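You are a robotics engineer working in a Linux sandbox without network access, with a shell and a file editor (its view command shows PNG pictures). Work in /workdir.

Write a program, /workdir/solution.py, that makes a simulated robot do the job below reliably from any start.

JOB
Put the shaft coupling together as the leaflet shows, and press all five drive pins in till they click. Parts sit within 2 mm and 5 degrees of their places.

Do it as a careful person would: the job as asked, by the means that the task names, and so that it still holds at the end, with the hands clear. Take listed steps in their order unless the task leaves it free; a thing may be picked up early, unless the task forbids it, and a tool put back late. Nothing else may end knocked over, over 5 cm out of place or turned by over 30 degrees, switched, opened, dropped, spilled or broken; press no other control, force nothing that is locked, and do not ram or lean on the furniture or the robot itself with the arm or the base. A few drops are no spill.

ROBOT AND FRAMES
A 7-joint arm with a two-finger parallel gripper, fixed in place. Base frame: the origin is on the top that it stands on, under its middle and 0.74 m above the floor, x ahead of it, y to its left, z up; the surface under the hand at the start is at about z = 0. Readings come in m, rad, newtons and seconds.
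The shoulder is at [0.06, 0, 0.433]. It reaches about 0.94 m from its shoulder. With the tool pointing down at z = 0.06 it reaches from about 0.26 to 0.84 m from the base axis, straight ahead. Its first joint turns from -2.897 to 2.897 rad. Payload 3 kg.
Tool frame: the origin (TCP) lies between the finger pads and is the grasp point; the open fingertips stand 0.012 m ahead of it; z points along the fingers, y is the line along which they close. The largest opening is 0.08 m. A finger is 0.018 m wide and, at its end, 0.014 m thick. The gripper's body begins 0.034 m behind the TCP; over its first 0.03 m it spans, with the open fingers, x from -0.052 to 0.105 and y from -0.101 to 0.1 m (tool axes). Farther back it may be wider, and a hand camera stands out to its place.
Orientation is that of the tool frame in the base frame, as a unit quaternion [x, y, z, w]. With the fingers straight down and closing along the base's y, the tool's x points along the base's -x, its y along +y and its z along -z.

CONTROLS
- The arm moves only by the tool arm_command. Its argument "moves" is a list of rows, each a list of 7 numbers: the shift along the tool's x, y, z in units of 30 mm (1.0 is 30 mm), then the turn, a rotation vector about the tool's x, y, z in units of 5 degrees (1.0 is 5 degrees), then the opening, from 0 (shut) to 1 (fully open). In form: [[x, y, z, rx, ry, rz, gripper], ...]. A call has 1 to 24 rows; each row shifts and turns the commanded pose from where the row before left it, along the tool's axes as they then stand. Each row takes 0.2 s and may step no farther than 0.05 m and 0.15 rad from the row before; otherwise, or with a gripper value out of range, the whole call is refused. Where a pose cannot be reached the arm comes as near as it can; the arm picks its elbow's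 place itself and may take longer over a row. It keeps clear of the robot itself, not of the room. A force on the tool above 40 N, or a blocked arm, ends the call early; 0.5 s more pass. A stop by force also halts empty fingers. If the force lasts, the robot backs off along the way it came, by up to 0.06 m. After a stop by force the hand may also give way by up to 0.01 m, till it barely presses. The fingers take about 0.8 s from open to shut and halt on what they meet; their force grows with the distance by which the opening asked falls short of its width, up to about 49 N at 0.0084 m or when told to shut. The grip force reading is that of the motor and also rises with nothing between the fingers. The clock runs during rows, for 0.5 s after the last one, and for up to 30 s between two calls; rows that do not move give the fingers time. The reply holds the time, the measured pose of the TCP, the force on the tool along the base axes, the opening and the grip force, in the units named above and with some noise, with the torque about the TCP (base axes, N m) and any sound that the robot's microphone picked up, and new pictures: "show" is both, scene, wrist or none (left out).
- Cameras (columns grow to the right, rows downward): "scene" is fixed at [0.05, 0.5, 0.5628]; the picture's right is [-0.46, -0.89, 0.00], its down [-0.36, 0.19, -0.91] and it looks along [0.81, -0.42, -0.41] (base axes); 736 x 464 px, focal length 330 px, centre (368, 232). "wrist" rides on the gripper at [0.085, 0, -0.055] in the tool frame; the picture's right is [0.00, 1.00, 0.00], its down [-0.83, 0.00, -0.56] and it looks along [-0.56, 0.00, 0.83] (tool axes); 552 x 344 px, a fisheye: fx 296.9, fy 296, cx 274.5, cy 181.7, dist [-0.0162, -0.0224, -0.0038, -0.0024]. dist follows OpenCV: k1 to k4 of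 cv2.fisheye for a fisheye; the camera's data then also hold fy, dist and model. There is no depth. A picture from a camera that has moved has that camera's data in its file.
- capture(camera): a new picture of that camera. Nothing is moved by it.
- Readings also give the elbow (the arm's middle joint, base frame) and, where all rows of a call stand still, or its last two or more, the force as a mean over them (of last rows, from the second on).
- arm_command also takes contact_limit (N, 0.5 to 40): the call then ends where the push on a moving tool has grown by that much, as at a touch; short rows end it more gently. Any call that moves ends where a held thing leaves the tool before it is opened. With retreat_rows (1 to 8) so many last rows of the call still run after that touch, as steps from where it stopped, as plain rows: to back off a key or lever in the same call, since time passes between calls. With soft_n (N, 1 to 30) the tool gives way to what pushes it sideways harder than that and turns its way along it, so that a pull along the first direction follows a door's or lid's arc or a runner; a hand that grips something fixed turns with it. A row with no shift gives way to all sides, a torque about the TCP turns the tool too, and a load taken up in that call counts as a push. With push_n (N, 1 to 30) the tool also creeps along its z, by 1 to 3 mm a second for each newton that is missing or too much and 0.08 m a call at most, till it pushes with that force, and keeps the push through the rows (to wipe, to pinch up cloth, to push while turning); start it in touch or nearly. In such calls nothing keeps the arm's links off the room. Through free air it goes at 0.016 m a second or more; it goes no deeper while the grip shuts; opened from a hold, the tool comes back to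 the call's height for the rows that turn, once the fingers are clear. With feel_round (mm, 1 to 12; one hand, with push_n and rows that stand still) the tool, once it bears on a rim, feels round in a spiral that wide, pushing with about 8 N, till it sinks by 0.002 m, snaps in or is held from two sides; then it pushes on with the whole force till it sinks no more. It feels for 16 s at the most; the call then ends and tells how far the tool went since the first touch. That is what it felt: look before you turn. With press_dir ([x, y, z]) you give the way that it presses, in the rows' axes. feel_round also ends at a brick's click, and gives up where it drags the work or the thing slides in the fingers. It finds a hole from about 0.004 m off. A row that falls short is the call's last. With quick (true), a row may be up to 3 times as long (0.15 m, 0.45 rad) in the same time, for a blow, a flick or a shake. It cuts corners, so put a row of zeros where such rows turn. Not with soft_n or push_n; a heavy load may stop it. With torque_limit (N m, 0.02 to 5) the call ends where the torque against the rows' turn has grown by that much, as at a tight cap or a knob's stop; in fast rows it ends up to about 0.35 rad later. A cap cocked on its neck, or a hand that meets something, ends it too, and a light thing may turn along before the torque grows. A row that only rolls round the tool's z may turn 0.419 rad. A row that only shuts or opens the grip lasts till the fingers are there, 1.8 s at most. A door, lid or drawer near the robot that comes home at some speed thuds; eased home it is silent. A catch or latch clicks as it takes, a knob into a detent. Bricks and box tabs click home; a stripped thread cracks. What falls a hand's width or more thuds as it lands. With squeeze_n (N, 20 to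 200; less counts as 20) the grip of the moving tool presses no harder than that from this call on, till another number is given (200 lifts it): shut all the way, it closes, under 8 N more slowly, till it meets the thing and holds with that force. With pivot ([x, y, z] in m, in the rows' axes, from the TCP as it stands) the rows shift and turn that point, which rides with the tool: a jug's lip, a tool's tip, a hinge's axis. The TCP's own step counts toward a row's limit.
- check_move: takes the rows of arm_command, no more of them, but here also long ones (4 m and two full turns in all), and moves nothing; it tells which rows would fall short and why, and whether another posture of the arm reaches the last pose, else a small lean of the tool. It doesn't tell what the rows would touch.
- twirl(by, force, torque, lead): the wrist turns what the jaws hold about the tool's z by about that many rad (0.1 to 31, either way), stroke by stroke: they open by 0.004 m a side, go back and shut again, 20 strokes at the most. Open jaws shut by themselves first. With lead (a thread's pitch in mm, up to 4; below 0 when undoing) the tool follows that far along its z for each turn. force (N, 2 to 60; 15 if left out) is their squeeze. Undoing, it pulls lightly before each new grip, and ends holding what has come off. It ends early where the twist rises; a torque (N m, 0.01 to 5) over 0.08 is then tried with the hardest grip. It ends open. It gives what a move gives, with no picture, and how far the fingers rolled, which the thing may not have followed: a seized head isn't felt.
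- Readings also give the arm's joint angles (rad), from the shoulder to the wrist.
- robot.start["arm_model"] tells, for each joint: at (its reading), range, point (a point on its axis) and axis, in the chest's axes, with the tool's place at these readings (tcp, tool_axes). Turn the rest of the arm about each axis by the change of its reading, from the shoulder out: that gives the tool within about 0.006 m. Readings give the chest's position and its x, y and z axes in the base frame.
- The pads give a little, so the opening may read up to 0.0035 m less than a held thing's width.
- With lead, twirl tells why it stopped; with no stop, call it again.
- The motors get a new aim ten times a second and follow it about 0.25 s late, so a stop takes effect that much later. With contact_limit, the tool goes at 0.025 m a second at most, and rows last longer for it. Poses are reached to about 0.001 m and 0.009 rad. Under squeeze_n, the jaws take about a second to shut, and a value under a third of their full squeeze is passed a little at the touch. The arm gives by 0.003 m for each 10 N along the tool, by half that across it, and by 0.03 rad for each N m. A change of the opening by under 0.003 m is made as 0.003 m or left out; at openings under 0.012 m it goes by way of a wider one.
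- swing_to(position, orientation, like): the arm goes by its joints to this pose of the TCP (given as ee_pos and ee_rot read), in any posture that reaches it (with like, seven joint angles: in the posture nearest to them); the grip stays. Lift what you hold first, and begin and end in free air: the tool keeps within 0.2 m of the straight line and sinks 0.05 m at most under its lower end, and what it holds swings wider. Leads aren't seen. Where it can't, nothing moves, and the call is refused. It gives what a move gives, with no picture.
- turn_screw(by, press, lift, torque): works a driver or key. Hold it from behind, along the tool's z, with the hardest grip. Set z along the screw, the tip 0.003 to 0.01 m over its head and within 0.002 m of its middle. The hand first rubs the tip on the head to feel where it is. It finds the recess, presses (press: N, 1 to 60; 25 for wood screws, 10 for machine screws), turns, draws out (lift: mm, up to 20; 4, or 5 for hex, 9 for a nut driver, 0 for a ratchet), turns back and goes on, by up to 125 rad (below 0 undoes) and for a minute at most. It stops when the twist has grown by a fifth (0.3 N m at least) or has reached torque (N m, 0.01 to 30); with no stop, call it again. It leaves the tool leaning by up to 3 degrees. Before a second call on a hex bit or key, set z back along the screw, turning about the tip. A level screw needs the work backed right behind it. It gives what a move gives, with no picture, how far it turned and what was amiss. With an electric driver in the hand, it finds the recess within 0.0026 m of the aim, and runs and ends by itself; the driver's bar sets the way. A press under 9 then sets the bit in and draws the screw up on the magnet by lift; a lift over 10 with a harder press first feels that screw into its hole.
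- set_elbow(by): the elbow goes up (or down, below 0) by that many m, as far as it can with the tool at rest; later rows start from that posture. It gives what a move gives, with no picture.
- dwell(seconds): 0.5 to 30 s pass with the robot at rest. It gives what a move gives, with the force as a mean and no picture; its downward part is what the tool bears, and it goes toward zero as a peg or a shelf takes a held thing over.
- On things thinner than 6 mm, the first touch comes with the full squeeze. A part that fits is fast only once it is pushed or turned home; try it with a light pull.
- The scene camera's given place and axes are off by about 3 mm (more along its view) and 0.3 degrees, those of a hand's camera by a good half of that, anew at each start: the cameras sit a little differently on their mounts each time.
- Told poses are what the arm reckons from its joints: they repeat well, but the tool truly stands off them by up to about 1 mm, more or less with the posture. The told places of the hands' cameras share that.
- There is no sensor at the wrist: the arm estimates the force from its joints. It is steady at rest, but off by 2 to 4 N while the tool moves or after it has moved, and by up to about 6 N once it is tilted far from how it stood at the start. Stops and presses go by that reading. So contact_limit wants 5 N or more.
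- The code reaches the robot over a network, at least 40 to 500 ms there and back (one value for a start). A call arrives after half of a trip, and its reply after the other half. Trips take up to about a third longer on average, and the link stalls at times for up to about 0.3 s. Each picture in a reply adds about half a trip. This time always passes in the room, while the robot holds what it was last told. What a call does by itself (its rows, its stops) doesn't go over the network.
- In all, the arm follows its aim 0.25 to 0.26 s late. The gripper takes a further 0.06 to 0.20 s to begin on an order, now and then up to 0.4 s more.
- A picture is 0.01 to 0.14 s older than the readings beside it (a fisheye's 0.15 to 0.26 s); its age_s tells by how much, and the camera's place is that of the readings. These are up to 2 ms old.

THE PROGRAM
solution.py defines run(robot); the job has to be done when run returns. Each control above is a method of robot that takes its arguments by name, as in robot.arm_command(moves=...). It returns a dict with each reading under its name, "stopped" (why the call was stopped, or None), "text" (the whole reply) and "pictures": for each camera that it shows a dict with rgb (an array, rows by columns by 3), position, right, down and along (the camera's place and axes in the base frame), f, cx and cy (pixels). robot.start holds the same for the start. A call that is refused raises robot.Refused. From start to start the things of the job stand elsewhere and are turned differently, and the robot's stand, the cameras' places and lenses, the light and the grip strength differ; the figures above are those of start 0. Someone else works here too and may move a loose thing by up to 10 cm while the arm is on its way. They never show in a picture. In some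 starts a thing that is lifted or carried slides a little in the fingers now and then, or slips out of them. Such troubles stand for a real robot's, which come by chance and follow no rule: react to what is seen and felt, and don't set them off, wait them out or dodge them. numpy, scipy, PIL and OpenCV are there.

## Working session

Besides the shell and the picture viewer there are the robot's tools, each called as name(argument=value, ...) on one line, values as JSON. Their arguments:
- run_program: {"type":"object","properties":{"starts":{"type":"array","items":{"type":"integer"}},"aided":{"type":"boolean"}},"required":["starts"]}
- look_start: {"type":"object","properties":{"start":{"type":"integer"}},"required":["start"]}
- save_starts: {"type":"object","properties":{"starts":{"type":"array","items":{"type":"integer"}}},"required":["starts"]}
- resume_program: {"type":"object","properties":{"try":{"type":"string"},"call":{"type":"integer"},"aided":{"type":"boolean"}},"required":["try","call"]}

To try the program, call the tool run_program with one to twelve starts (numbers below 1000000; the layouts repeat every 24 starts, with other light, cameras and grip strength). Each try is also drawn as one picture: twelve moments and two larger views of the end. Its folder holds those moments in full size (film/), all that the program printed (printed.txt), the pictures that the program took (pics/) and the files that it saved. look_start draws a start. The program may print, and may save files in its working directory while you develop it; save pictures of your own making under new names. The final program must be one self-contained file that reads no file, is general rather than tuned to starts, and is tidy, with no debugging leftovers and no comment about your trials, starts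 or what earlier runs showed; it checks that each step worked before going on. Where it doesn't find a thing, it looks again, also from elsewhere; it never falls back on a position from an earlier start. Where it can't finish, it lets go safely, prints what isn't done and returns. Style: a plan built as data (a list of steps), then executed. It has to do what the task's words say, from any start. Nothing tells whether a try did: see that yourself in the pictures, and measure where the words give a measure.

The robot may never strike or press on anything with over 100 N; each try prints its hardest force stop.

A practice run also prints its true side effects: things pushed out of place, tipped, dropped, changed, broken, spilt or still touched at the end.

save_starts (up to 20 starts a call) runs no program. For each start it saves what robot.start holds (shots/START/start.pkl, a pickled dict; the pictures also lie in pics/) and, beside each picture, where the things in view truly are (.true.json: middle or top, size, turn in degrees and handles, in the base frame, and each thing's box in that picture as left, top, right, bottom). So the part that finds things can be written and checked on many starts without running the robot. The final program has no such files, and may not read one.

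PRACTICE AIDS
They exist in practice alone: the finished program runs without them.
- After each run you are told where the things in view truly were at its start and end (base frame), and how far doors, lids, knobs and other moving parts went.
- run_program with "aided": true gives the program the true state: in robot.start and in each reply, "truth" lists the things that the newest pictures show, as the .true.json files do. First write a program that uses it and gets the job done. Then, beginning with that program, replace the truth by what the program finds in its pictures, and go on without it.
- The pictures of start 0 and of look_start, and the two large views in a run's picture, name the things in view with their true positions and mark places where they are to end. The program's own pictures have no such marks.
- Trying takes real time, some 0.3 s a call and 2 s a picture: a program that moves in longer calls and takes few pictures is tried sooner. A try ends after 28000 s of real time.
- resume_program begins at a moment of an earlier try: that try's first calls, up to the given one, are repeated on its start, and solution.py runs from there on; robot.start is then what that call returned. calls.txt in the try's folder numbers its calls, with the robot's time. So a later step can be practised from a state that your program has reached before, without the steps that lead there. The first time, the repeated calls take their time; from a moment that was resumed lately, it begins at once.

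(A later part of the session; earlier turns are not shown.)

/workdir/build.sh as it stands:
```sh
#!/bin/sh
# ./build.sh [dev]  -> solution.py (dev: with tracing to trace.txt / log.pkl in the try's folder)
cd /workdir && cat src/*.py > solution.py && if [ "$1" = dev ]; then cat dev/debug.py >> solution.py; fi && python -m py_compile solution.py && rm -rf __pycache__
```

```bash
cd /workdir && sed -n 1,420p src/70_job.py
```

```text
# ---------------------------------------------------------------------------------------------
# The job
# ---------------------------------------------------------------------------------------------

SURVEY_HEIGHT = 0.33
SURVEY_ROUNDS = [   # azimuth (degrees), reach and lean (degrees); the second round only if something is missing
    [(-40, 0.62, 24), (0, 0.62, 24), (40, 0.62, 24), (80, 0.62, 24), (90, 0.32, 34), (30, 0.32, 34), (-30, 0.32, 34)],
    [(-85, 0.40, 24), (-70, 0.66, 10), (-20, 0.68, 5), (20, 0.68, 5), (60, 0.68, 5), (110, 0.66, 10), (125, 0.42, 24)],
]
PROBES = [  # sideways offsets to try, per look at the hole
    np.vstack([np.zeros((1, 3)), ring(0.0014, 0, 4)]),
    np.vstack([np.zeros((1, 3)), ring(0.0020, 0, 4, 45 * DEG), ring(0.0030, 0, 4)]),
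]
NUDGES = [(0.0012, 0.003)]
PRESSES = [(0.0012, 0.005), (0.003, 0.008), (0.005, 0.011)]     # row length and overshoot: ever firmer pushes
TOUCH_N, INSERT_N = 12, 10
FOUND = 0.4     # least share of a thing's outline that has to show where it is expected
TOPPLING = shift(z=0.004) @ turn(1, 40 * DEG)   # how to let go of an upright pin so that it ends lying


class Job:
    def __init__(self, robot):
        self.arm, self.bench = Arm(robot), Bench()
        self.planner = Planner(self.bench, self.arm)
        self.wood, self.mount_error = None, np.zeros(6)
        self.steel = None
        self.held = self.grip = None
        self.pressed = []
        self.surveys, self.shots = 0, []

    @property
    def top(self):
        """The upper half of what is assembled so far."""
        return next((alloy for alloy in self.bench.all("alloy") if alloy.slot), self.steel)

    # --- Getting about -----------------------------------------------------------------------

    def travel(self, end):
        """Swing to a posture, in stretches short enough to stay on the way that was checked."""
        load = None if self.held is None else load_spheres(self.held, self.grip)
        for _ in range(6):
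            with suppress(Refusal):
                for via in self.planner.way(end, load, self.held):
                    start = self.arm.joints
                    stretches = int(np.abs(via - start)[:6].max() / 1.0) + 1
                    for joints in np.linspace(start, via, stretches + 1)[1:]:
                        self.arm.swing(self.planner.kinematics.forward(joints[None])[0][0], joints)
                return
            self.planner.refused.append(np.array([start, via]))
        raise Impasse("the robot finds no way there")

    def hover(self, stance):
        try:
            self.travel(stance.joints)
        except Impasse:
            self.planner.barred.append(stance.work)
            raise
        self.require_reached(stance, stance.hover, 0.006)

    def require_reached(self, stance, pose, tolerance):
        distance, angle = gap(self.arm.tool, pose)
        if distance > tolerance or angle > 4 * DEG:
            self.planner.barred.append(stance.work)
            raise Setback(f"the arm stays {distance * 1000:.0f} mm short of a pose")

    def lower(self, pose, heights):
        """Come down on a pose in stages, each of which corrects the sideways error of the one before."""
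        for height in heights:
            self.arm.glide(shift(z=height) @ pose, contact_limit=TOUCH_N)

    def withdraw(self, lift):
        start = self.arm.tool
        self.arm.glide(shift(z=lift) @ start, stride=0.008)
        self.arm.glide(hovering(start, lift))

    # --- Looking -----------------------------------------------------------------------------

    def view(self):
        picture = self.arm.picture()
        if self.held is not None:
            self.held.pose = self.arm.tool @ inverse(self.grip.pose)
        return View(picture, self.arm.tool, self.arm.opening, self.wood, self.mount_error)

    def survey(self):
        """Map the bench from high up, each time from slightly different places."""
        self.arm.set_jaws(FULL_OPENING)
        if not self.surveys:
            self.arm.glide(shift(z=max(SURVEY_HEIGHT + 0.01 - self.arm.tool[2, 3], 0)) @ self.arm.tool)
        swerve, thorough, self.shots = (0, 12, -12)[self.surveys % 3], self.surveys % 3 == 2, []
        self.surveys += 1
        for stations in SURVEY_ROUNDS:
            for azimuth, reach, lean in stations:
                tool = (shift(0.06) @ turn(2, (azimuth + swerve) * DEG) @ spot(reach, 0, np.pi, SURVEY_HEIGHT)
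                        @ pointing(lean * DEG))[None]
                joints, cost = self.planner.postures(tool, tool)
                if cost[0] < np.inf:
                    with suppress(Impasse):
                        self.travel(joints[0])
                        self.shots.append((self.arm.picture(), self.arm.tool, self.arm.opening))
            if not self.shots:
                raise Setback("no way up to look over the bench")
            self.wood = wood_colour([shot[0] for shot in self.shots])
            self.read_map()
            if self.steel and not thorough and not any(map(self.missing, HANDLING)):
                return
        if self.steel is None:
            raise Setback("the steel half isn't in sight")

    def missing(self, kind):
        return (HANDLING[kind].count if kind in HANDLING else 1) - len(self.bench.all(kind))

    def overview(self):
        return Search([View(*shot, self.wood, self.mount_error) for shot in self.shots])

    def read_map(self):
        """Find everything anew in the pictures of the last survey, except what sits in the coupling."""
        bench, search = self.bench, self.overview()
        bench.inland = bench_map(search)
        bench.things = bench.riders(self.steel) if self.steel else []

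        def find(pattern, most=1):
            return search.find(pattern, most, lambda at: map_lookup(bench.inland, at) > 0.02)

        bench.leaflet = next(iter(find(PATTERNS["leaflet"])), None)
        for pose in find(PATTERNS["alloy"].raised(COLLAR_TOP) if bench.all("alloy") else PATTERNS["steel"]):
            if self.steel is None:
                self.steel = Thing("steel", shift(*pose[:2, 3]))
                bench.things.append(self.steel)
            moved = (pose - self.steel.pose)[:2, 3]
            if np.linalg.norm(moved) > 0.007:
                bench.relocate(self.steel, shift(*moved) @ self.steel.pose)
        for thing in bench.things:
            search.blank(apply(thing.pose, thing.shape.skin()), 2)
        for name in ("alloy", "block", "plug", "bush", "pin", "lying plug", "lying bush"):
            kind = PATTERNS[name].kind
            bench.things += [Thing(kind, pose) for pose in find(PATTERNS[name], self.missing(kind))]
        bench.posts = np.zeros((0, 3))
        posts = clutter(search, bench.inland)
        bench.posts = posts[bench.distance(posts * [1, 1, 0] + 0.03 * UP) > 0.012]

    def search_on_top_of(self, stand, kind):
        """Look for parts of a kind that have landed on the coupling or the block."""
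        level, search = stand.pose[2, 3] + stand.shape.holes[-1][2], self.overview()
        for thing in self.bench.all(kind):
            search.blank(apply(thing.pose, thing.shape.skin()))

        def over_stand(places):
            below = np.column_stack([places, np.full(len(places), level - 0.005)])
            return distance_to(stand.shape, apply(inverse(stand.pose), below)) < 0

        for pattern in PATTERNS.values():
            if pattern.kind == kind:
                poses = search.find(pattern.raised(level), self.missing(kind), over_stand)
                self.bench.things += [Thing(kind, pose) for pose in poses]

    def look_down_on(self, thing, count):
        """Close views of a thing from as many different sides."""
        self.arm.set_jaws(FULL_OPENING)
        height = max(rider.pose[2, 3] + rider.shape.length for rider in self.bench.riders(thing))
        top = shift(*thing.pose[:2, 3], height)
        rated = []
        for tilt in np.array([0, 17, 34, -15]) * DEG:
            works = top @ SPINS @ pointing(tilt) @ shift(z=HOVER - 0.085)
            sight = apply(works @ shift(z=-HOVER), np.linspace([0.085, 0, -0.055], [0.02, 0, 0.05], 6))
            stances = self.planner.stances(works[self.bench.distance(sight).min(1) > 0.02], 0.0, FULL_OPENING)
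            rated += [(stance.cost + 2 * abs(tilt), stance) for stance in stances]
        if not rated:
            raise Setback(f"no way to look at the {thing.kind} half")
        views = []

        def rating(option):
            apart = min((gap(option[1].hover, view.tool)[1] for view in views), default=0.0)
            return option[0] - 2 * min(apart, 1.9) + 0.03 * np.abs(option[1].joints - self.arm.joints).sum()

        for _ in range(count):
            self.hover(min(rated, key=rating)[1])
            views.append(self.view())
        return views

    def fit_level(self, thing, views, reach, twist, guesses=None):
        """The pose of a thing that rests as before, but may be shifted by reach and turned by twist."""
        twist *= thing.lying or thing.kind in ("steel", "alloy", "block")
        fits = [fit(replace(thing, pose=guess), views, self.bench.but(thing),
                    [reach / 2, reach / 2, 0.0005, 0, 0, twist / 2], search=[reach, reach, 0, 0, 0, twist])
                for guess in guesses or [thing.pose]]
        pose, support = max(fits, key=lambda result: result[1])
        if support < FOUND:
            raise Setback(f"the {thing.kind} isn't where it was")
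        return pose

    def fit_half(self, half, views):
        """The pose of a coupling half whose turn isn't known, to a fifth of a turn."""
        return self.fit_level(half, views, 0.012, 8 * DEG, [half.pose @ turn(2, bolt_circle_turn(half, views))])

    def turn_to_keyway(self, half, views):
        angle = keyway(half, views)
        if angle is None:
            raise Setback(f"the keyway of the {half.kind} half doesn't show clearly")
        half.pose = half.pose @ turn(2, angle)

    def study_steel(self):
        """Measure the steel half from three sides, which also tells how the camera sits on its mount."""
        steel = self.steel
        views = self.look_down_on(steel, 3)
        steel.pose = self.fit_half(steel, views[:1])
        seen_at = np.concatenate([self.fit_level(steel, [view], 0.012, 3 * DEG)[:2, 3] for view in views])
        rows = np.vstack([np.hstack([np.eye(2), -view.tool[:2, :2]]) for view in views])
        x, y, *error = np.linalg.solve(rows.T @ rows + np.diag([0, 0, 0.05, 0.05]), rows.T @ seen_at)
        steel.pose = spot(x, y, steel.yaw)
        self.mount_error[:2] += error
        for view in views:
            view.remount(self.mount_error)
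        steel.pose, support = fit(steel, views, self.bench.but(steel), [0.005, 0.005, 0, 0, 0, 2 * DEG],
                                  mount_error=self.mount_error)
        if support < FOUND:
            self.mount_error[:] = 0
            raise Setback("the pictures of the steel half don't agree")
        self.turn_to_keyway(steel, views)
        self.read_map()

    def locate(self, thing, view):
        """Measure a thing that is about to be picked up."""
        if thing.slot is not None:
            thing.pose = self.fit_seated(thing, view)
            return
        level, search = thing.pose[2, 3] - thing.lying * thing.shape.lying_z, Search([view])
        level *= level > 0.008
        for other in self.bench.but(thing):
            if not level or other.kind == thing.kind:
                search.blank(apply(other.pose, other.shape.skin()))
        name = "lying " + thing.kind if thing.lying and thing.kind != "pin" else thing.kind
        finds = search.find(PATTERNS[name].raised(level), 2,
                            lambda at: np.linalg.norm(at - thing.middle[:2], axis=1) < 0.12)
        if not finds:
            raise Setback(f"the {thing.kind} isn't where it was")
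        pose = min(finds, key=lambda pose: gap(pose, thing.pose)[0])
        guesses = [pose if thing.lying else spot(*pose[:2, 3], thing.yaw, level)]
        if thing.lying:     # a half hidden part may have been found end for end
            guesses += [nudge(pose, np.append(np.zeros(3), np.pi * UP), replace(thing, pose=pose).middle), thing.pose]
        thing.pose = self.fit_level(thing, [view], 0.006, 8 * DEG, guesses)

    def fit_seated(self, thing, view):
        """The pose of a thing that should be in its slot, where it may lean or stand proud."""
        lean = {"pin": 4, "alloy": 1}.get(thing.kind, 2) * DEG
        twist = 3 * DEG * (thing.kind == "alloy")
        pose, support = fit(thing, [view], self.bench.but(thing), [0.001, 0.001, 0.003, lean, lean, twist],
                            search=[0.002, 0.002, 0.008, 0, 0, twist])
        if support < FOUND or not shows_top(replace(thing, pose=pose), view):
            raise Setback(f"the {thing.kind} doesn't show in its place")
        return pose

    def measure_grip(self, view):
        """Allow for how the held part really sits between the pads, in case it has slid."""
        thing, axes = self.held, view.tool[:3, :3]
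        lean, twist = (2 if thing.kind == "pin" else 0.7) * DEG, 2 * DEG * (thing.kind == "alloy")
        steady = fit(thing, [view], [], [0.0007, 0.0004, 0.001, 0, lean, twist], axes)
        slid = fit(thing, [view], [], [0.003, 0.0004, 0.004, 0, 5 * DEG, twist], axes,
                   search=[0.008, 0, 0.008, 0, 15 * DEG, twist])
        thing.pose, support = slid if slid[1] > steady[1] + 0.25 else steady
        if support < FOUND:
            raise Setback(f"the {thing.kind} doesn't show between the fingers")
        self.grip.pose = inverse(thing.pose) @ view.tool

    # --- Handling ----------------------------------------------------------------------------

    def holding(self):
        return -0.004 < self.arm.opening - self.grip.width < 0.003

    def require_held(self):
        if not self.holding():
            raise Setback(f"the {self.held.kind} isn't between the fingers")

    def pick(self, transfer):
        """Pick the thing up; False if things turn out to lie otherwise, which calls for a new plan."""
        thing, grip = transfer.thing, transfer.grip
        self.arm.set_jaws(grip.opening)
        self.hover(transfer.pick)
        view = self.view()
        self.locate(thing, view)
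        work = thing.pose @ grip.pose
        for other in self.bench.but(thing):
            if other.slot is None and distance_to(other.shape, apply(inverse(other.pose), [work[:3, 3]]))[0] < 0.05:
                with suppress(Setback):
                    self.bench.relocate(other, self.fit_level(other, [view], 0.004, 2 * DEG))
        distance, angle = gap(work, transfer.pick.work)
        room = self.bench.room(work, finger_spheres(grip.opening), thing)[0]
        if distance > 0.005 or angle > 8 * DEG or room < -0.0015:
            return False
        self.lower(work, (max(transfer.pick.lift, 0.02), 0.005, 0.0))
        self.require_reached(transfer.pick, work, 0.003)
        miss = inverse(work) @ self.arm.tool
        self.arm.set_jaws(0.0)
        self.held, self.grip = thing, replace(grip, pose=grip.pose @ shift(miss[0, 3], 0, miss[2, 3]))
        thing.slot, thing.done = None, False
        self.require_held()
        self.withdraw(transfer.pick.lift)
        return True

    def insert(self, work, way_in, offsets):
        """Lead the held part into its slot, trying beside the aim if it lands on the rim."""
        self.lower(work, [way_in + 0.011])
        for offset in apply(turn(2, heading(work[:3, 1])), offsets):
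            aim = shift(*offset) @ work
            self.arm.glide(shift(z=way_in + 0.006) @ aim, stride=0.005)
            self.lower(aim, [way_in + 0.0025])
            self.arm.move(aim, stride=0.0015, contact_limit=INSERT_N)
            self.require_held()
            if self.arm.tool[2, 3] - aim[2, 3] < 0.0025:
                return True
            self.arm.glide(shift(z=0.004) @ self.arm.tool, stride=0.004)
        self.arm.glide(shift(z=way_in + FREE_LIFT) @ work)
        return False

    def mate(self, stance, slot, spin):
        """Measure both the held part and its host, and bring them together."""
        aside = HANDLING[self.held.kind].aside
        for look, offsets in enumerate(PROBES):
            if aside or look:
                self.arm.glide(hovering(stance.work, stance.lift, aside))
            view = self.view()
            self.require_held()
            self.measure_grip(view)
            self.bench.relocate(slot.host, self.fit_level(slot.host, [view], 0.007, 4 * DEG))
            if self.insert(release_pose(slot, spin, self.grip), entry(slot, self.grip), offsets):
                return
        raise Setback(f"the {self.held.kind} doesn't go in")

    def place(self, stance, slot, spin):
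        self.hover(stance)
        if slot.host is None:
            self.lower(stance.work, [stance.lift])
            self.arm.move(shift(z=0.0007) @ stance.work, stride=0.002, contact_limit=INSERT_N)
            self.require_held()
        else:
            self.mate(stance, slot, spin)
        self.arm.set_jaws(self.grip.width + 0.010)
        self.held.pose, self.held.slot = slot.pose @ spin, slot if slot.host else None
        self.held = None
        self.withdraw(stance.lift)

    def push_down(self, thing, seat, pushes):
        """Push a thing down with the shut fingertips till it clicks; returns whether it got to its seat."""
        self.arm.set_jaws(0.0)
        top, lift = shift(*seat[:3, 3] + thing.shape.length * UP), thing.pose[2, 3] - seat[2, 3] + 0.008
        rated = [(stance.cost + 3 * abs(tilt), stance) for tilt in np.array([0, 12, -12, 25, -22, 35]) * DEG
                 for stance in self.planner.stances(
                     top @ SPINS @ pointing(tilt) @ shift(0.009 * np.sign(tilt), 0, -0.012), lift, 0.0, thing)]
        if not rated:
            raise Setback(f"no way to reach the top of the {thing.kind}")
        stance = min(rated, key=lambda pair: pair[0] + 0.05 * np.abs(pair[1].joints - self.arm.joints).sum())[1]
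        self.hover(stance)
        host = self.fit_level(thing.host, [self.view()], 0.004, 3 * DEG)
        work = shift(*(host - thing.host.pose)[:2, 3]) @ stance.work
        self.bench.relocate(thing.host, host)
        clicks = self.arm.clicks
        for stride, overshoot in pushes:
            self.lower(work, (lift, lift - 0.004))
            self.arm.move(shift(z=-overshoot) @ work, stride=stride)
            seated = self.arm.tool[2, 3] - work[2, 3] < 0.002
            self.arm.glide(shift(z=lift) @ self.arm.tool, stride=0.008)
            if seated and self.arm.clicks > clicks:
                break
        self.arm.glide(stance.hover)
        if seated:
            thing.pose = shift(z=seat[2, 3] - thing.slot.pose[2, 3]) @ thing.slot.pose
        return seated

    # --- Steps -------------------------------------------------------------------------------

    def open_slots(self, kind):
        if kind == "bush":
            slots = [Slot(shift(x, y, POCKET_FLOOR), self.steel, hole, STEEL_TOP - POCKET_FLOOR)
                     for hole, (x, y) in enumerate(BOLT_CIRCLE)]
        elif kind == "pin":
            slots = [Slot(shift(x, y, PIN_LOOSE), self.top, hole, FLANGE - PIN_LOOSE)
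                     for hole, (x, y) in enumerate(BOLT_CIRCLE)]
        else:
            slots = [Slot(shift(z=STEEL_TOP - SPIGOT if kind == "plug" else COLLAR_TOP), self.steel, 0, SPIGOT)]
        taken = [thing.slot.hole for thing in self.bench.all(kind) if thing.done]
        return [slot for slot in slots if slot.hole not in taken]

    def hardest_first(self, slots):
        """Pin holes in the order of filling: those that a leaning hand reaches well stay free the longest."""
        pin = Thing("pin", laid_down("pin"))
        rated = self.planner.places(pin, standing_grips(pin)[0][1], slots)
        return sorted(slots, key=lambda slot: -min((s.cost for s, at, _ in rated if at is slot), default=np.inf))

    def seat(self, kind, count):
        """Bring parts of this kind into their places until so many are there."""
        for _ in range(10):
            waiting = [thing for thing in self.bench.all(kind) if not thing.done]
            if len(self.bench.all(kind)) - len(waiting) >= count:
                return
            if not waiting:
                raise Setback(f"no {kind} in sight")
            goals, halfway = self.open_slots(kind), []
            if kind == "pin":
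                waiting = [pin for pin in waiting if pin.slot] or waiting
                goal, *halfway = self.hardest_first(goals)
                goals = [goal]
            if kind == "alloy":
                views = self.look_down_on(waiting[0], 1)
                waiting[0].pose = self.fit_half(waiting[0], views)
                self.turn_to_keyway(waiting[0], views)
            transfer = self.planner.next_transfer(waiting, goals, halfway)
            if transfer is None:
                raise Setback(f"no way to take a {kind} to its place")
            if self.pick(transfer):
                self.place(transfer.place, transfer.slot, transfer.spin)
                if transfer.slot in goals:
                    self.check_seat(transfer.thing, self.view())
        raise Setback(f"the {kind} doesn't get to its place")

    def check_seat(self, thing, view):
        """Count the thing as done if it sits as it should; else it will be taken out and set again."""
        seat, pose = thing.pose, self.fit_seated(thing, view)
        if thing.kind == "alloy":
            yaw = heading(pose[:3, 0])
```

```bash
cd /workdir && sed -n 420,900p src/70_job.py
```

```text
            yaw = heading(pose[:3, 0])
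            thing.done = gap(pose, seat)[0] < 0.002 and abs(wrap(yaw - thing.yaw)) < 1.2 * DEG
            thing.pose = spot(*pose[:2, 3], yaw, seat[2, 3]) if thing.done else pose
        elif thing.kind != "pin" and pose[2, 3] - seat[2, 3] > 0.003:
            thing.pose = pose
            thing.done = self.push_down(thing, seat, NUDGES)
        else:
            thing.done = True

    def press(self, count):
        """Press pins home until so many have clicked."""
        while len(self.pressed) < count:
            self.seat("pin", len(self.pressed) + 1)
            pin = next(pin for pin in self.bench.all("pin") if pin.done and pin not in self.pressed)
            if not self.push_down(pin, shift(z=PIN_HOME - PIN_LOOSE) @ pin.slot.pose, PRESSES):
                raise Setback("the pin doesn't click home")
            self.pressed.append(pin)

    def move_clear(self):
        self.look_down_on(self.steel, 1)
        self.arm.glide(shift(z=0.08) @ self.arm.tool)

    # --- When a step fails -------------------------------------------------------------------

    def let_go(self):
        """Get the hand off the work, and set down whatever it holds on a free spot."""
        if self.held is not None and not self.holding():
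            self.arm.set_jaws(self.grip.opening)
            self.held = None
        thing = self.held
        self.arm.move(shift(z=0.03) @ self.arm.tool, stride=0.008)
        if thing is not None:
            thing.pose = self.arm.tool @ inverse(self.grip.pose)
            upright, lying = np.eye(4), laid_down(thing.kind)
            for rest in {"alloy": [upright], "pin": [lying, TOPPLING]}.get(thing.kind, [upright, lying]):
                options = self.planner.places(thing, self.grip, self.planner.bench_slots(thing, rest))
                if options:
                    self.place(*options[0])
                    return
            raise Setback(f"no place to set the {thing.kind} down")

    def take_stock(self, kind, views):
        """See afresh which of the open slots for a kind hold a part."""
        self.bench.things = [t for t in self.bench.things if t.kind != kind or t.done or t.slot is None]
        stock = []
        for slot in self.open_slots(kind):
            thing = Thing(kind, slot.pose, slot)
            with suppress(Setback):
                if all(shows_top(thing, view) for view in views):
                    self.fit_seated(thing, views[0])
                    stock.append(thing)
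        self.bench.things += stock
        return stock

    def recover(self):
        """Put down what is held, and find out anew where everything is."""
        self.let_go()
        self.survey()
        views = self.look_down_on(self.steel, 2)
        due = next(kind for kind in HANDLING if kind == "pin" or self.open_slots(kind))
        if due != "alloy" or not self.take_stock(due, views):
            self.bench.relocate(self.top, self.fit_half(self.top, views))
        stock = self.take_stock(due, views)
        self.read_map()
        for stand in [self.top] + self.bench.all("block"):
            self.search_on_top_of(stand, due)
        for thing in stock if due in ("bush", "plug") else []:
            self.check_seat(thing, views[-1])


@dataclass
class Step:
    words: str
    action: callable
    arguments: tuple = ()


PLAN = [
    Step("map the bench", Job.survey),
    Step("measure the steel half and its keyway", Job.study_steel),
    *[Step(f"put bush {n} into a pocket", Job.seat, ("bush", n)) for n in range(1, 6)],
    Step("put the plug into the bore", Job.seat, ("plug", 1)),
    Step("put the alloy half on, keyway over keyway", Job.seat, ("alloy", 1)),
    *[step for n in range(1, 6) for step in (Step(f"set pin {n} into its hole", Job.seat, ("pin", n)),
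                                             Step(f"press pin {n} till it clicks", Job.press, (n,)))],
    Step("move clear", Job.move_clear),
]
ATTEMPTS = 6


def carry_out(job, step):
    for attempt in range(ATTEMPTS):
        try:
            if attempt:
                job.recover()
            step.action(job, *step.arguments)
            return True
        except Setback as setback:
            print(f"{step.words}: {setback}")
    return False


def run(robot):
    job = Job(robot)
    for index, step in enumerate(PLAN):
        if not carry_out(job, step):
            with suppress(Setback):
                job.let_go()
                job.arm.glide(shift(z=0.08) @ job.arm.tool)
            print("Not done: " + "; ".join(step.words for step in PLAN[index:]))
            return
    print("The coupling is assembled and all five pins have clicked.")
```

```bash
cd /workdir && cat dev/common.py dev/resume.py dev/debug.py dev/summ.py; ls runs
```

```text
import sys; sys.path.insert(0,'/workdir/dev')
from load import *
import numpy as np, cv2
np.set_printoptions(precision=2,suppress=True,linewidth=200)
NAMES={'leaflet':'shaft','steel':'steel','alloy':'alloy','block':'pin b','plug':'centr','bush':'buffe','pin':'drive'}
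KIND={v:k for k,v in NAMES.items()}
def campose(p):
    C=np.eye(4); C[:3,3]=p['position']; u,_,v=np.linalg.svd(np.array([p['right'],p['down'],p['along']]).T); C[:3,:3]=u@v; return C
def mount(st):
    from scipy.spatial.transform import Rotation
    T=np.eye(4); T[:3,3]=st['ee_pos']; T[:3,:3]=Rotation.from_quat(st['ee_rot']).as_matrix()
    return np.linalg.inv(T)@campose(st['pictures']['wrist'])
def overlay(m,view,things,others=(),scale=3,box=None,col=(0,255,0)):
    im=cv2.resize(view.rgb[...,::-1].copy(),None,fx=scale,fy=scale,interpolation=cv2.INTER_CUBIC); allp=[]
    for t in things:
        e=m.Edges(view,t,[o for o in others if o is not t],3); allp.append(e.pixels)
        for p in e.pixels: cv2.circle(im,tuple(np.round((p+.5)*scale-.5).astype(int).tolist()),0,col,-1)
    if box:
        c=(np.vstack(allp).mean(0)*scale).astype(int) if len(np.vstack(allp)) else np.array(im.shape[1::-1])//2
        x=np.clip(c[0]-box//2,0,im.shape[1]-box); y=np.clip(c[1]-box//2,0,im.shape[0]-box); im=im[y:y+box,x:x+box]
    return im
def sheet(ims,n,name='pics/a.png'):
    ims=list(ims)
    while len(ims)%n: ims.append(ims[0]*0)
    cv2.imwrite('/workdir/'+name,np.vstack([np.hstack(ims[i:i+n]) for i in range(0,len(ims),n)]))
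class FakeRobot:
    class Refused(Exception): pass
def load_job(m,s):
    st,things,leaf,posts,inland=pickle.load(open(f'/tmp/map{s}.pkl','rb')); r=FakeRobot(); r.start=st; j=m.Job(r); b=j.bench
    b.things=[m.Thing(k,p) for k,p in things]; b.leaflet,b.posts,b.inland=leaf,posts,inland; j.steel=b.all('steel')[0]; return j
def draw_map(m,things,leaf,posts,S=520,label=''):
    im=np.full((int(1.0*S),int(1.25*S),3),255,np.uint8); px=lambda p:(int((0.8-p[1])*S),int((1.0-p[0])*S))
    col={'pin':(0,0,0),'bush':(0,100,255),'plug':(0,180,200),'block':(60,140,60),'steel':(90,90,90),'alloy':(190,190,190)}
    for k,pose in things:
        sh=m.SHAPES[k]
        for part in [m.Shape(drums=[d]) for d in sh.drums] or [sh]:
            cv2.fillConvexPoly(im,cv2.convexHull(np.array([px(p) for p in m.apply(pose,part.skin())])),col[k])
    if leaf is not None: cv2.polylines(im,[cv2.convexHull(np.array([px(p) for p in m.apply(leaf,m.LEAFLET_SKIN)]))],True,(255,0,0))
    for c in posts: cv2.circle(im,px(c),int(.015*S),(0,255-int(c[2]*1000),255),1)
    cv2.polylines(im,[cv2.convexHull(np.array([px(p) for p in m.STAND.skin()]))],True,(0,0,0)); cv2.putText(im,label,(5,20),0,.7,(0,0,0)); im[0]=im[:,0]=0
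    return im
class Log:
    def __init__(s,m,run):
        s.m=m; s.L=pickle.load(open(glob.glob(f'/workdir/runs/{run}*/log.pkl')[-1],'rb')); s.pics={e[1]:e for e in s.L if e[0]=='pic'}; s.fits=[e for e in s.L if e[0]=='fit']
        last=s.pics[max(s.pics)]; s.wood,s.mount=last[5],last[6]; s.cache={}
    def view(s,n):
        if n not in s.cache:
            e=s.pics[n]; p=dict(e[2]); p['rgb']=cv2.imdecode(p['rgb'],1); v=s.m.View(p,e[3],e[4],s.wood if e[5] is None else e[5],s.mount); v.truth=p['truth']; s.cache[n]=v
        return s.cache[n]
    def case(s,f,pose=None):
        m=s.m; others=[m.Thing(k,p) for k,p,h in f[5]]; host=[o for o,x in zip(others,f[5]) if x[2]]
        return m.Thing(f[2],f[3] if pose is None else pose,m.Slot(np.eye(4),host[0]) if host else None),[s.view(n) for n in f[4]],others
    def find(s,who,n,kind=None): return [f for f in s.fits if f[1]==who and f[4][-1]==n and kind in(None,f[2])]
def dots(m,view,things,others,scale,box,cols=((0,255,0),(255,0,255))):
    im=cv2.resize(np.clip(view.rgb[...,::-1]*(110/np.median(view.rgb[...,1])),0,255).astype(np.uint8),None,fx=scale,fy=scale,interpolation=cv2.INTER_CUBIC); allp=[]
    for t,col in zip(things,cols):
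        e=m.Edges(view,t,others,3); allp.append(e.pixels)
        for p in e.pixels: cv2.circle(im,tuple(np.round((p+.5)*scale-.5).astype(int).tolist()),1,col,-1)
    a=np.vstack(allp); c=((a.max(0)+a.min(0))/2*scale).astype(int) if len(a) else np.array(im.shape[1::-1])//2
    x=np.clip(c[0]-box//2,0,im.shape[1]-box); y=np.clip(c[1]-box//2,0,im.shape[0]-box); return im[y:y+box,x:x+box]
def job_from_log(m,L,e):
    r=FakeRobot(); r.start=L.L[0][1]; j=m.Job(r); b=j.bench
    b.things=[m.Thing(k,p) for k,p in e[1]]; b.leaflet,b.posts,b.inland=e[2],e[3],e[4].astype(float); j.steel=b.all('steel')[0]; return j
"""python dev/resume.py TRY STEP [ENDSTEP] [extra.py]: dev build that resumes; prints the call number"""
import sys,pickle,subprocess,glob
d=glob.glob(f'/workdir/runs/{sys.argv[1]}*')[0]; n=int(sys.argv[2]); end=int(sys.argv[3]) if sys.argv[3:] else 99
t=[e[2]['time'] for e in pickle.load(open(d+'/log.pkl','rb')) if e[:2]==('state',n)][0]
call=min((abs(float(l.split()[1])-t),int(l.split()[0])) for l in open(d+'/calls.txt'))
subprocess.run(['./build.sh','dev'],cwd='/workdir')
open('/workdir/solution.py','a').write(f"\n_RESUME = ({d+'/log.pkl'!r}, {n}, {end})\n"+''.join(open(f).read() for f in sys.argv[4:]))
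print(d.split('/')[-1],'call',call)


# ===== development tracing (not part of the final program) =====
import pickle as _pk, time as _time, traceback as _tb
np.set_printoptions(precision=2, suppress=True, linewidth=200)
_T0 = _time.time(); _LOG = []; _JOB = []; _NV = [0]
_KIND = {'steel': 'steel', 'alloy': 'alloy', 'centr': 'plug', 'buffe': 'bush', 'drive': 'pin', 'pin b': 'block'}
_OUT = open('trace.txt', 'w')
def _say(*a):
    print(f"[{_JOB[0].arm.reading['time']:.0f}]", *a, file=_OUT, flush=True)
def _tilt(T): return np.degrees(np.arcsin(np.clip(T[2, 0], -1, 1)))
_fit0 = fit
def fit(thing, views, others, doubt, axes=np.eye(3), search=None, mount_error=None):
    pose, sup = _fit0(thing, views, others, doubt, axes, search, mount_error)
    t = Thing(thing.kind, pose); tr = ''
    c = [x for x in getattr(views[-1], 'truth', None) or [] if _KIND.get(x['name'][:5]) == thing.kind]
    if c:
        x = min(c, key=lambda x: np.linalg.norm(t.middle - x['centre'])); tr = f"TRUE-ERR {(t.middle - x['centre']) * 1000}"
        if thing.kind in ('steel', 'alloy'): tr += f" yaw {wrap(t.yaw - x['yaw'] * DEG) / DEG:.1f}"
    import sys; who = sys._getframe(1).f_code.co_name
    rv = Rotation.from_matrix(pose[:3, :3] @ thing.pose[:3, :3].T).as_rotvec() @ axes / DEG
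    _say(f"  {who} {thing.kind} v{views[-1].number} sup {sup:.2f} d {(t.middle - thing.middle) @ axes * 1000} r {rv}", tr, '' if mount_error is None else f'mount {mount_error[:3] * 1000} {mount_error[3:] / DEG}')
    _LOG.append(('fit', who, thing.kind, thing.pose.copy(), [v.number for v in views], [(o.kind, o.pose.copy(), o is thing.host) for o in others], list(doubt), axes, search, pose.copy(), sup))
    return pose, sup
_pic0 = Arm.picture
def _picture(self):
    p = _pic0(self); _NV[0] += 1; p['number'] = _NV[0]; p['truth'] = self.reading.get('truth')
    q = dict(p); q['rgb'] = cv2.imencode('.png', p['rgb'])[1]
    _LOG.append(('pic', _NV[0], q, self.tool, self.opening, _JOB[0].wood, _JOB[0].mount_error.copy())); return p
Arm.picture = _picture
_view0 = View.__init__
def _view(self, picture, *a):
    _view0(self, picture, *a); self.number = picture['number']; self.truth = picture['truth']
View.__init__ = _view
_call0 = Arm.call
def _call(self, control, **k):
    try: r = _call0(self, control, **k)
    except Refusal as e: _say('    REFUSED', str(e)[:80], self.joints, np.array(k.get('like', []))); raise
    rd = self.reading
    odd = [l for l in rd['text'].split('\n') if 'heard' in l or 'reach' in l or 'short' in l]
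    if r or odd: _say('   ', control, 'STOP' if r else '', (r or '').replace('the force on the tool changed by as much as was asked','TOUCH').split('; the commanded')[0], odd, 'F', rd['ft_force'], 'at', np.array(rd['ee_pos']) * 1000)
    if control == 'swing_to' and np.abs(self.joints - k['like']).max() > 0.15: _say('    swing posture', np.array(k['like']), '->', self.joints)
    return r
Arm.call = _call
def _wrap(cls, name, before=None, after=None):
    f = getattr(cls, name)
    def g(self, *a, **k):
        if before: before(self, *a, **k)
        t0 = _time.process_time()
        try: r = f(self, *a, **k)
        except Setback as e:
            if not getattr(e, 'told', 0): _say('!! SETBACK in', name, e); e.told = 1
            raise
        if after: after(self, r, _time.process_time() - t0, *a, **k)
        return r
    setattr(cls, name, g)
_init0 = Job.__init__
def _init(self, robot): _init0(self, robot); _JOB[:] = [self]; _LOG.append(('start', {k: v for k, v in robot.start.items() if k != 'pictures'}))
Job.__init__ = _init
def _mapped(s, r, dt, *a):
    _say(f'map {dt:.0f}s', ' '.join(f'{t.kind}{"L" * int(t.lying)}({t.middle[0]:.3f},{t.middle[1]:.3f})' for t in s.bench.things if not t.slot), 'posts', len(s.bench.posts), 'leaflet', s.bench.leaflet is not None)
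    _LOG.append(('map', [(t.kind, t.pose.copy()) for t in s.bench.things], s.bench.leaflet, s.bench.posts, s.bench.inland.astype(np.float16)))
_wrap(Job, 'read_map', after=_mapped)
_wrap(Planner, 'next_transfer', after=lambda s, t, dt, *a: t and _say(f'PLAN w{t.grip.width * 1000:.0f} {t.thing.kind} at {t.thing.middle * 1000} -> {t.slot.host.kind + str(t.slot.hole) if t.slot.host else "bench"} cost {t.cost:.1f} ({t.pick.cost:.1f},{t.place.cost:.1f}) tilts {_tilt(t.pick.work):.0f},{_tilt(t.place.work):.0f} q {t.pick.joints} {t.place.joints} {dt:.1f}s'))
_wrap(Planner, 'way', after=lambda s, w, dt, *a: len(w) > 1 and _say('   vias', len(w) - 1, f'{dt:.1f}s'))
_wrap(Job, 'insert', after=lambda s, r, dt, work, way_in, o: _say('  insert', r, f'way {way_in * 1000:.1f} off', (s.arm.tool - work)[:3, 3] * 1000, 'F', s.arm.reading['ft_force']))
_wrap(Job, 'pick', after=lambda s, r, dt, t: _say('  pick', r, s.arm.opening))
_wrap(Job, 'push_down', after=lambda s, r, dt, *a: _say('  push', r))
for _n in ('seat', 'press', 'survey', 'study_steel', 'recover', 'move_clear'): _wrap(Job, _n)
_wrap(Job, 'take_stock', after=lambda s, r, dt, kind, v: _say('  stock', kind, [t.slot.hole for t in r]))
_wrap(Job, 'search_on_top_of', after=lambda s, r, dt, st, kind: [_say('  ON TOP', t.kind, t.middle) for t in s.bench.all(kind) if not t.slot and t.middle[2] > .026])
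_RESUME = None
_carry0 = carry_out
def carry_out(job, step):
    n = PLAN.index(step); b = job.bench
    if _RESUME and n < _RESUME[1]: return True
    if _RESUME and n == _RESUME[1]:
        d = [e[2] for e in _pk.load(open(_RESUME[0], 'rb')) if e[:2] == ('state', n)][0]
        b.things = [Thing(k, p, None, dn) for k, p, dn, _ in d['things']]
        for t, (_, _, _, sl) in zip(b.things, d['things']): t.slot = sl and Slot(sl[0], b.things[sl[1]], *sl[2:])
        b.leaflet, b.posts, b.inland = d['leaflet'], d['posts'], d['inland'].astype(float); job.steel = b.all('steel')[0]
        job.wood, job.mount_error, job.surveys, job.arm.jaws = d['wood'], d['mount'], d['surveys'], d['jaws']; job.pressed = [b.things[i] for i in d['pressed']]
    if job.steel and job.held is None:
        ix = {id(t): i for i, t in enumerate(b.things)}
        _LOG.append(('state', n, dict(things=[(t.kind, t.pose.copy(), t.done, t.slot and (t.slot.local, ix[id(t.host)], t.slot.hole, t.slot.depth)) for t in b.things], leaflet=b.leaflet, posts=b.posts,
            inland=b.inland.astype(np.float16), wood=job.wood, mount=job.mount_error.copy(), surveys=job.surveys, jaws=job.arm.jaws, pressed=[ix[id(t)] for t in job.pressed], time=job.arm.reading['time'], joints=job.arm.joints)))
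    _say('STEP', n, step.words)
    if _RESUME and n >= _RESUME[2]: raise SystemExit
    return _carry0(job, step)
_run0 = run
def run(robot):
    if _RESUME: robot.start = {**[e[1] for e in _pk.load(open(_RESUME[0], 'rb')) if e[0] == 'start'][0], **robot.start}
    try: _run0(robot)
    except SystemExit: pass
    except Exception: _say(_tb.format_exc()); print(_tb.format_exc()[-600:])
    finally:
        _say('END cpu', round(_time.process_time()), 'real', round(_time.time() - _T0)); _pk.dump(_LOG, open('log.pkl', 'wb'))
"""python dev/summ.py 010 [starts] : one line per try + oddities"""
import sys,glob,re
for d in sorted(glob.glob(f'/workdir/runs/{sys.argv[1]}_*')):
    if sys.argv[2:] and d.split('start')[-1] not in sys.argv[2:]: continue
    L=open(d+'/trace.txt').read().split('\n'); seq=''; odd=[]; grips=[]
    for l in L:
        l=re.sub(' +',' ',l)
        if 'PLAN' in l: k=l.split()[3]; seq+=' '+{'bush':'b','plug':'g','alloy':'a','pin':'p'}[k]+('>B'+l.split()[2][1:] if '-> bench' in l else '')
        elif 'TOUCH' in l: seq+='.'
        elif 'pick False' in l: seq+='?'
        elif 'insert False' in l: seq+='X'
        elif l.split()[1:2]==['STEP']: pass
        elif 'REFUSED' in l: seq+='R'
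        elif ' push ' in l: seq+='!' if 'True' in l else '~'
        elif 'SETBACK' in l: seq+=' ##'; odd.append(l[:100])
        elif 'snap' in l and 'STOP' not in l: pass
        elif any(w in l for w in('STOP','heard','reach','short','posture','Error','Traceback')): odd.append(l[:150])
        elif 'measure_grip' in l:
            grips.append(l)
            if len(grips)%2==0:
                a,b=[float(x.split('sup ')[1][:4]) for x in grips[-2:]]
                if a<.65 or b>a+.25: odd.append(grips[-2][:120]+' || '+grips[-1].split('sup')[1][:90])
        elif 'sup ' in l and float(l.split('sup ')[1][:4])<.55 and 'block' not in l: odd.append(l[:130])
    print(d.split('/')[-1],seq,L[-2])
    for o in odd[:int(__import__('os').environ.get('N',14))]: print('    ',o)
003_start21
004_start2
005_start21
006_start21
007_start21
008_start24
008_start25
008_start26
008_start27
008_start28
008_start29
008_start30
008_start31
008_start32
008_start33
008_start34
008_start35
009_start26
010_start36
010_start37
010_start38
010_start39
010_start40
010_start41
011_start38
012_start39
013_start25
013_start29
013_start32
013_start33
013_start35
013_start37
013_start42
013_start43
013_start44
013_start45
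013_start46
013_start47
014_start44
015_start37
016_start43
```

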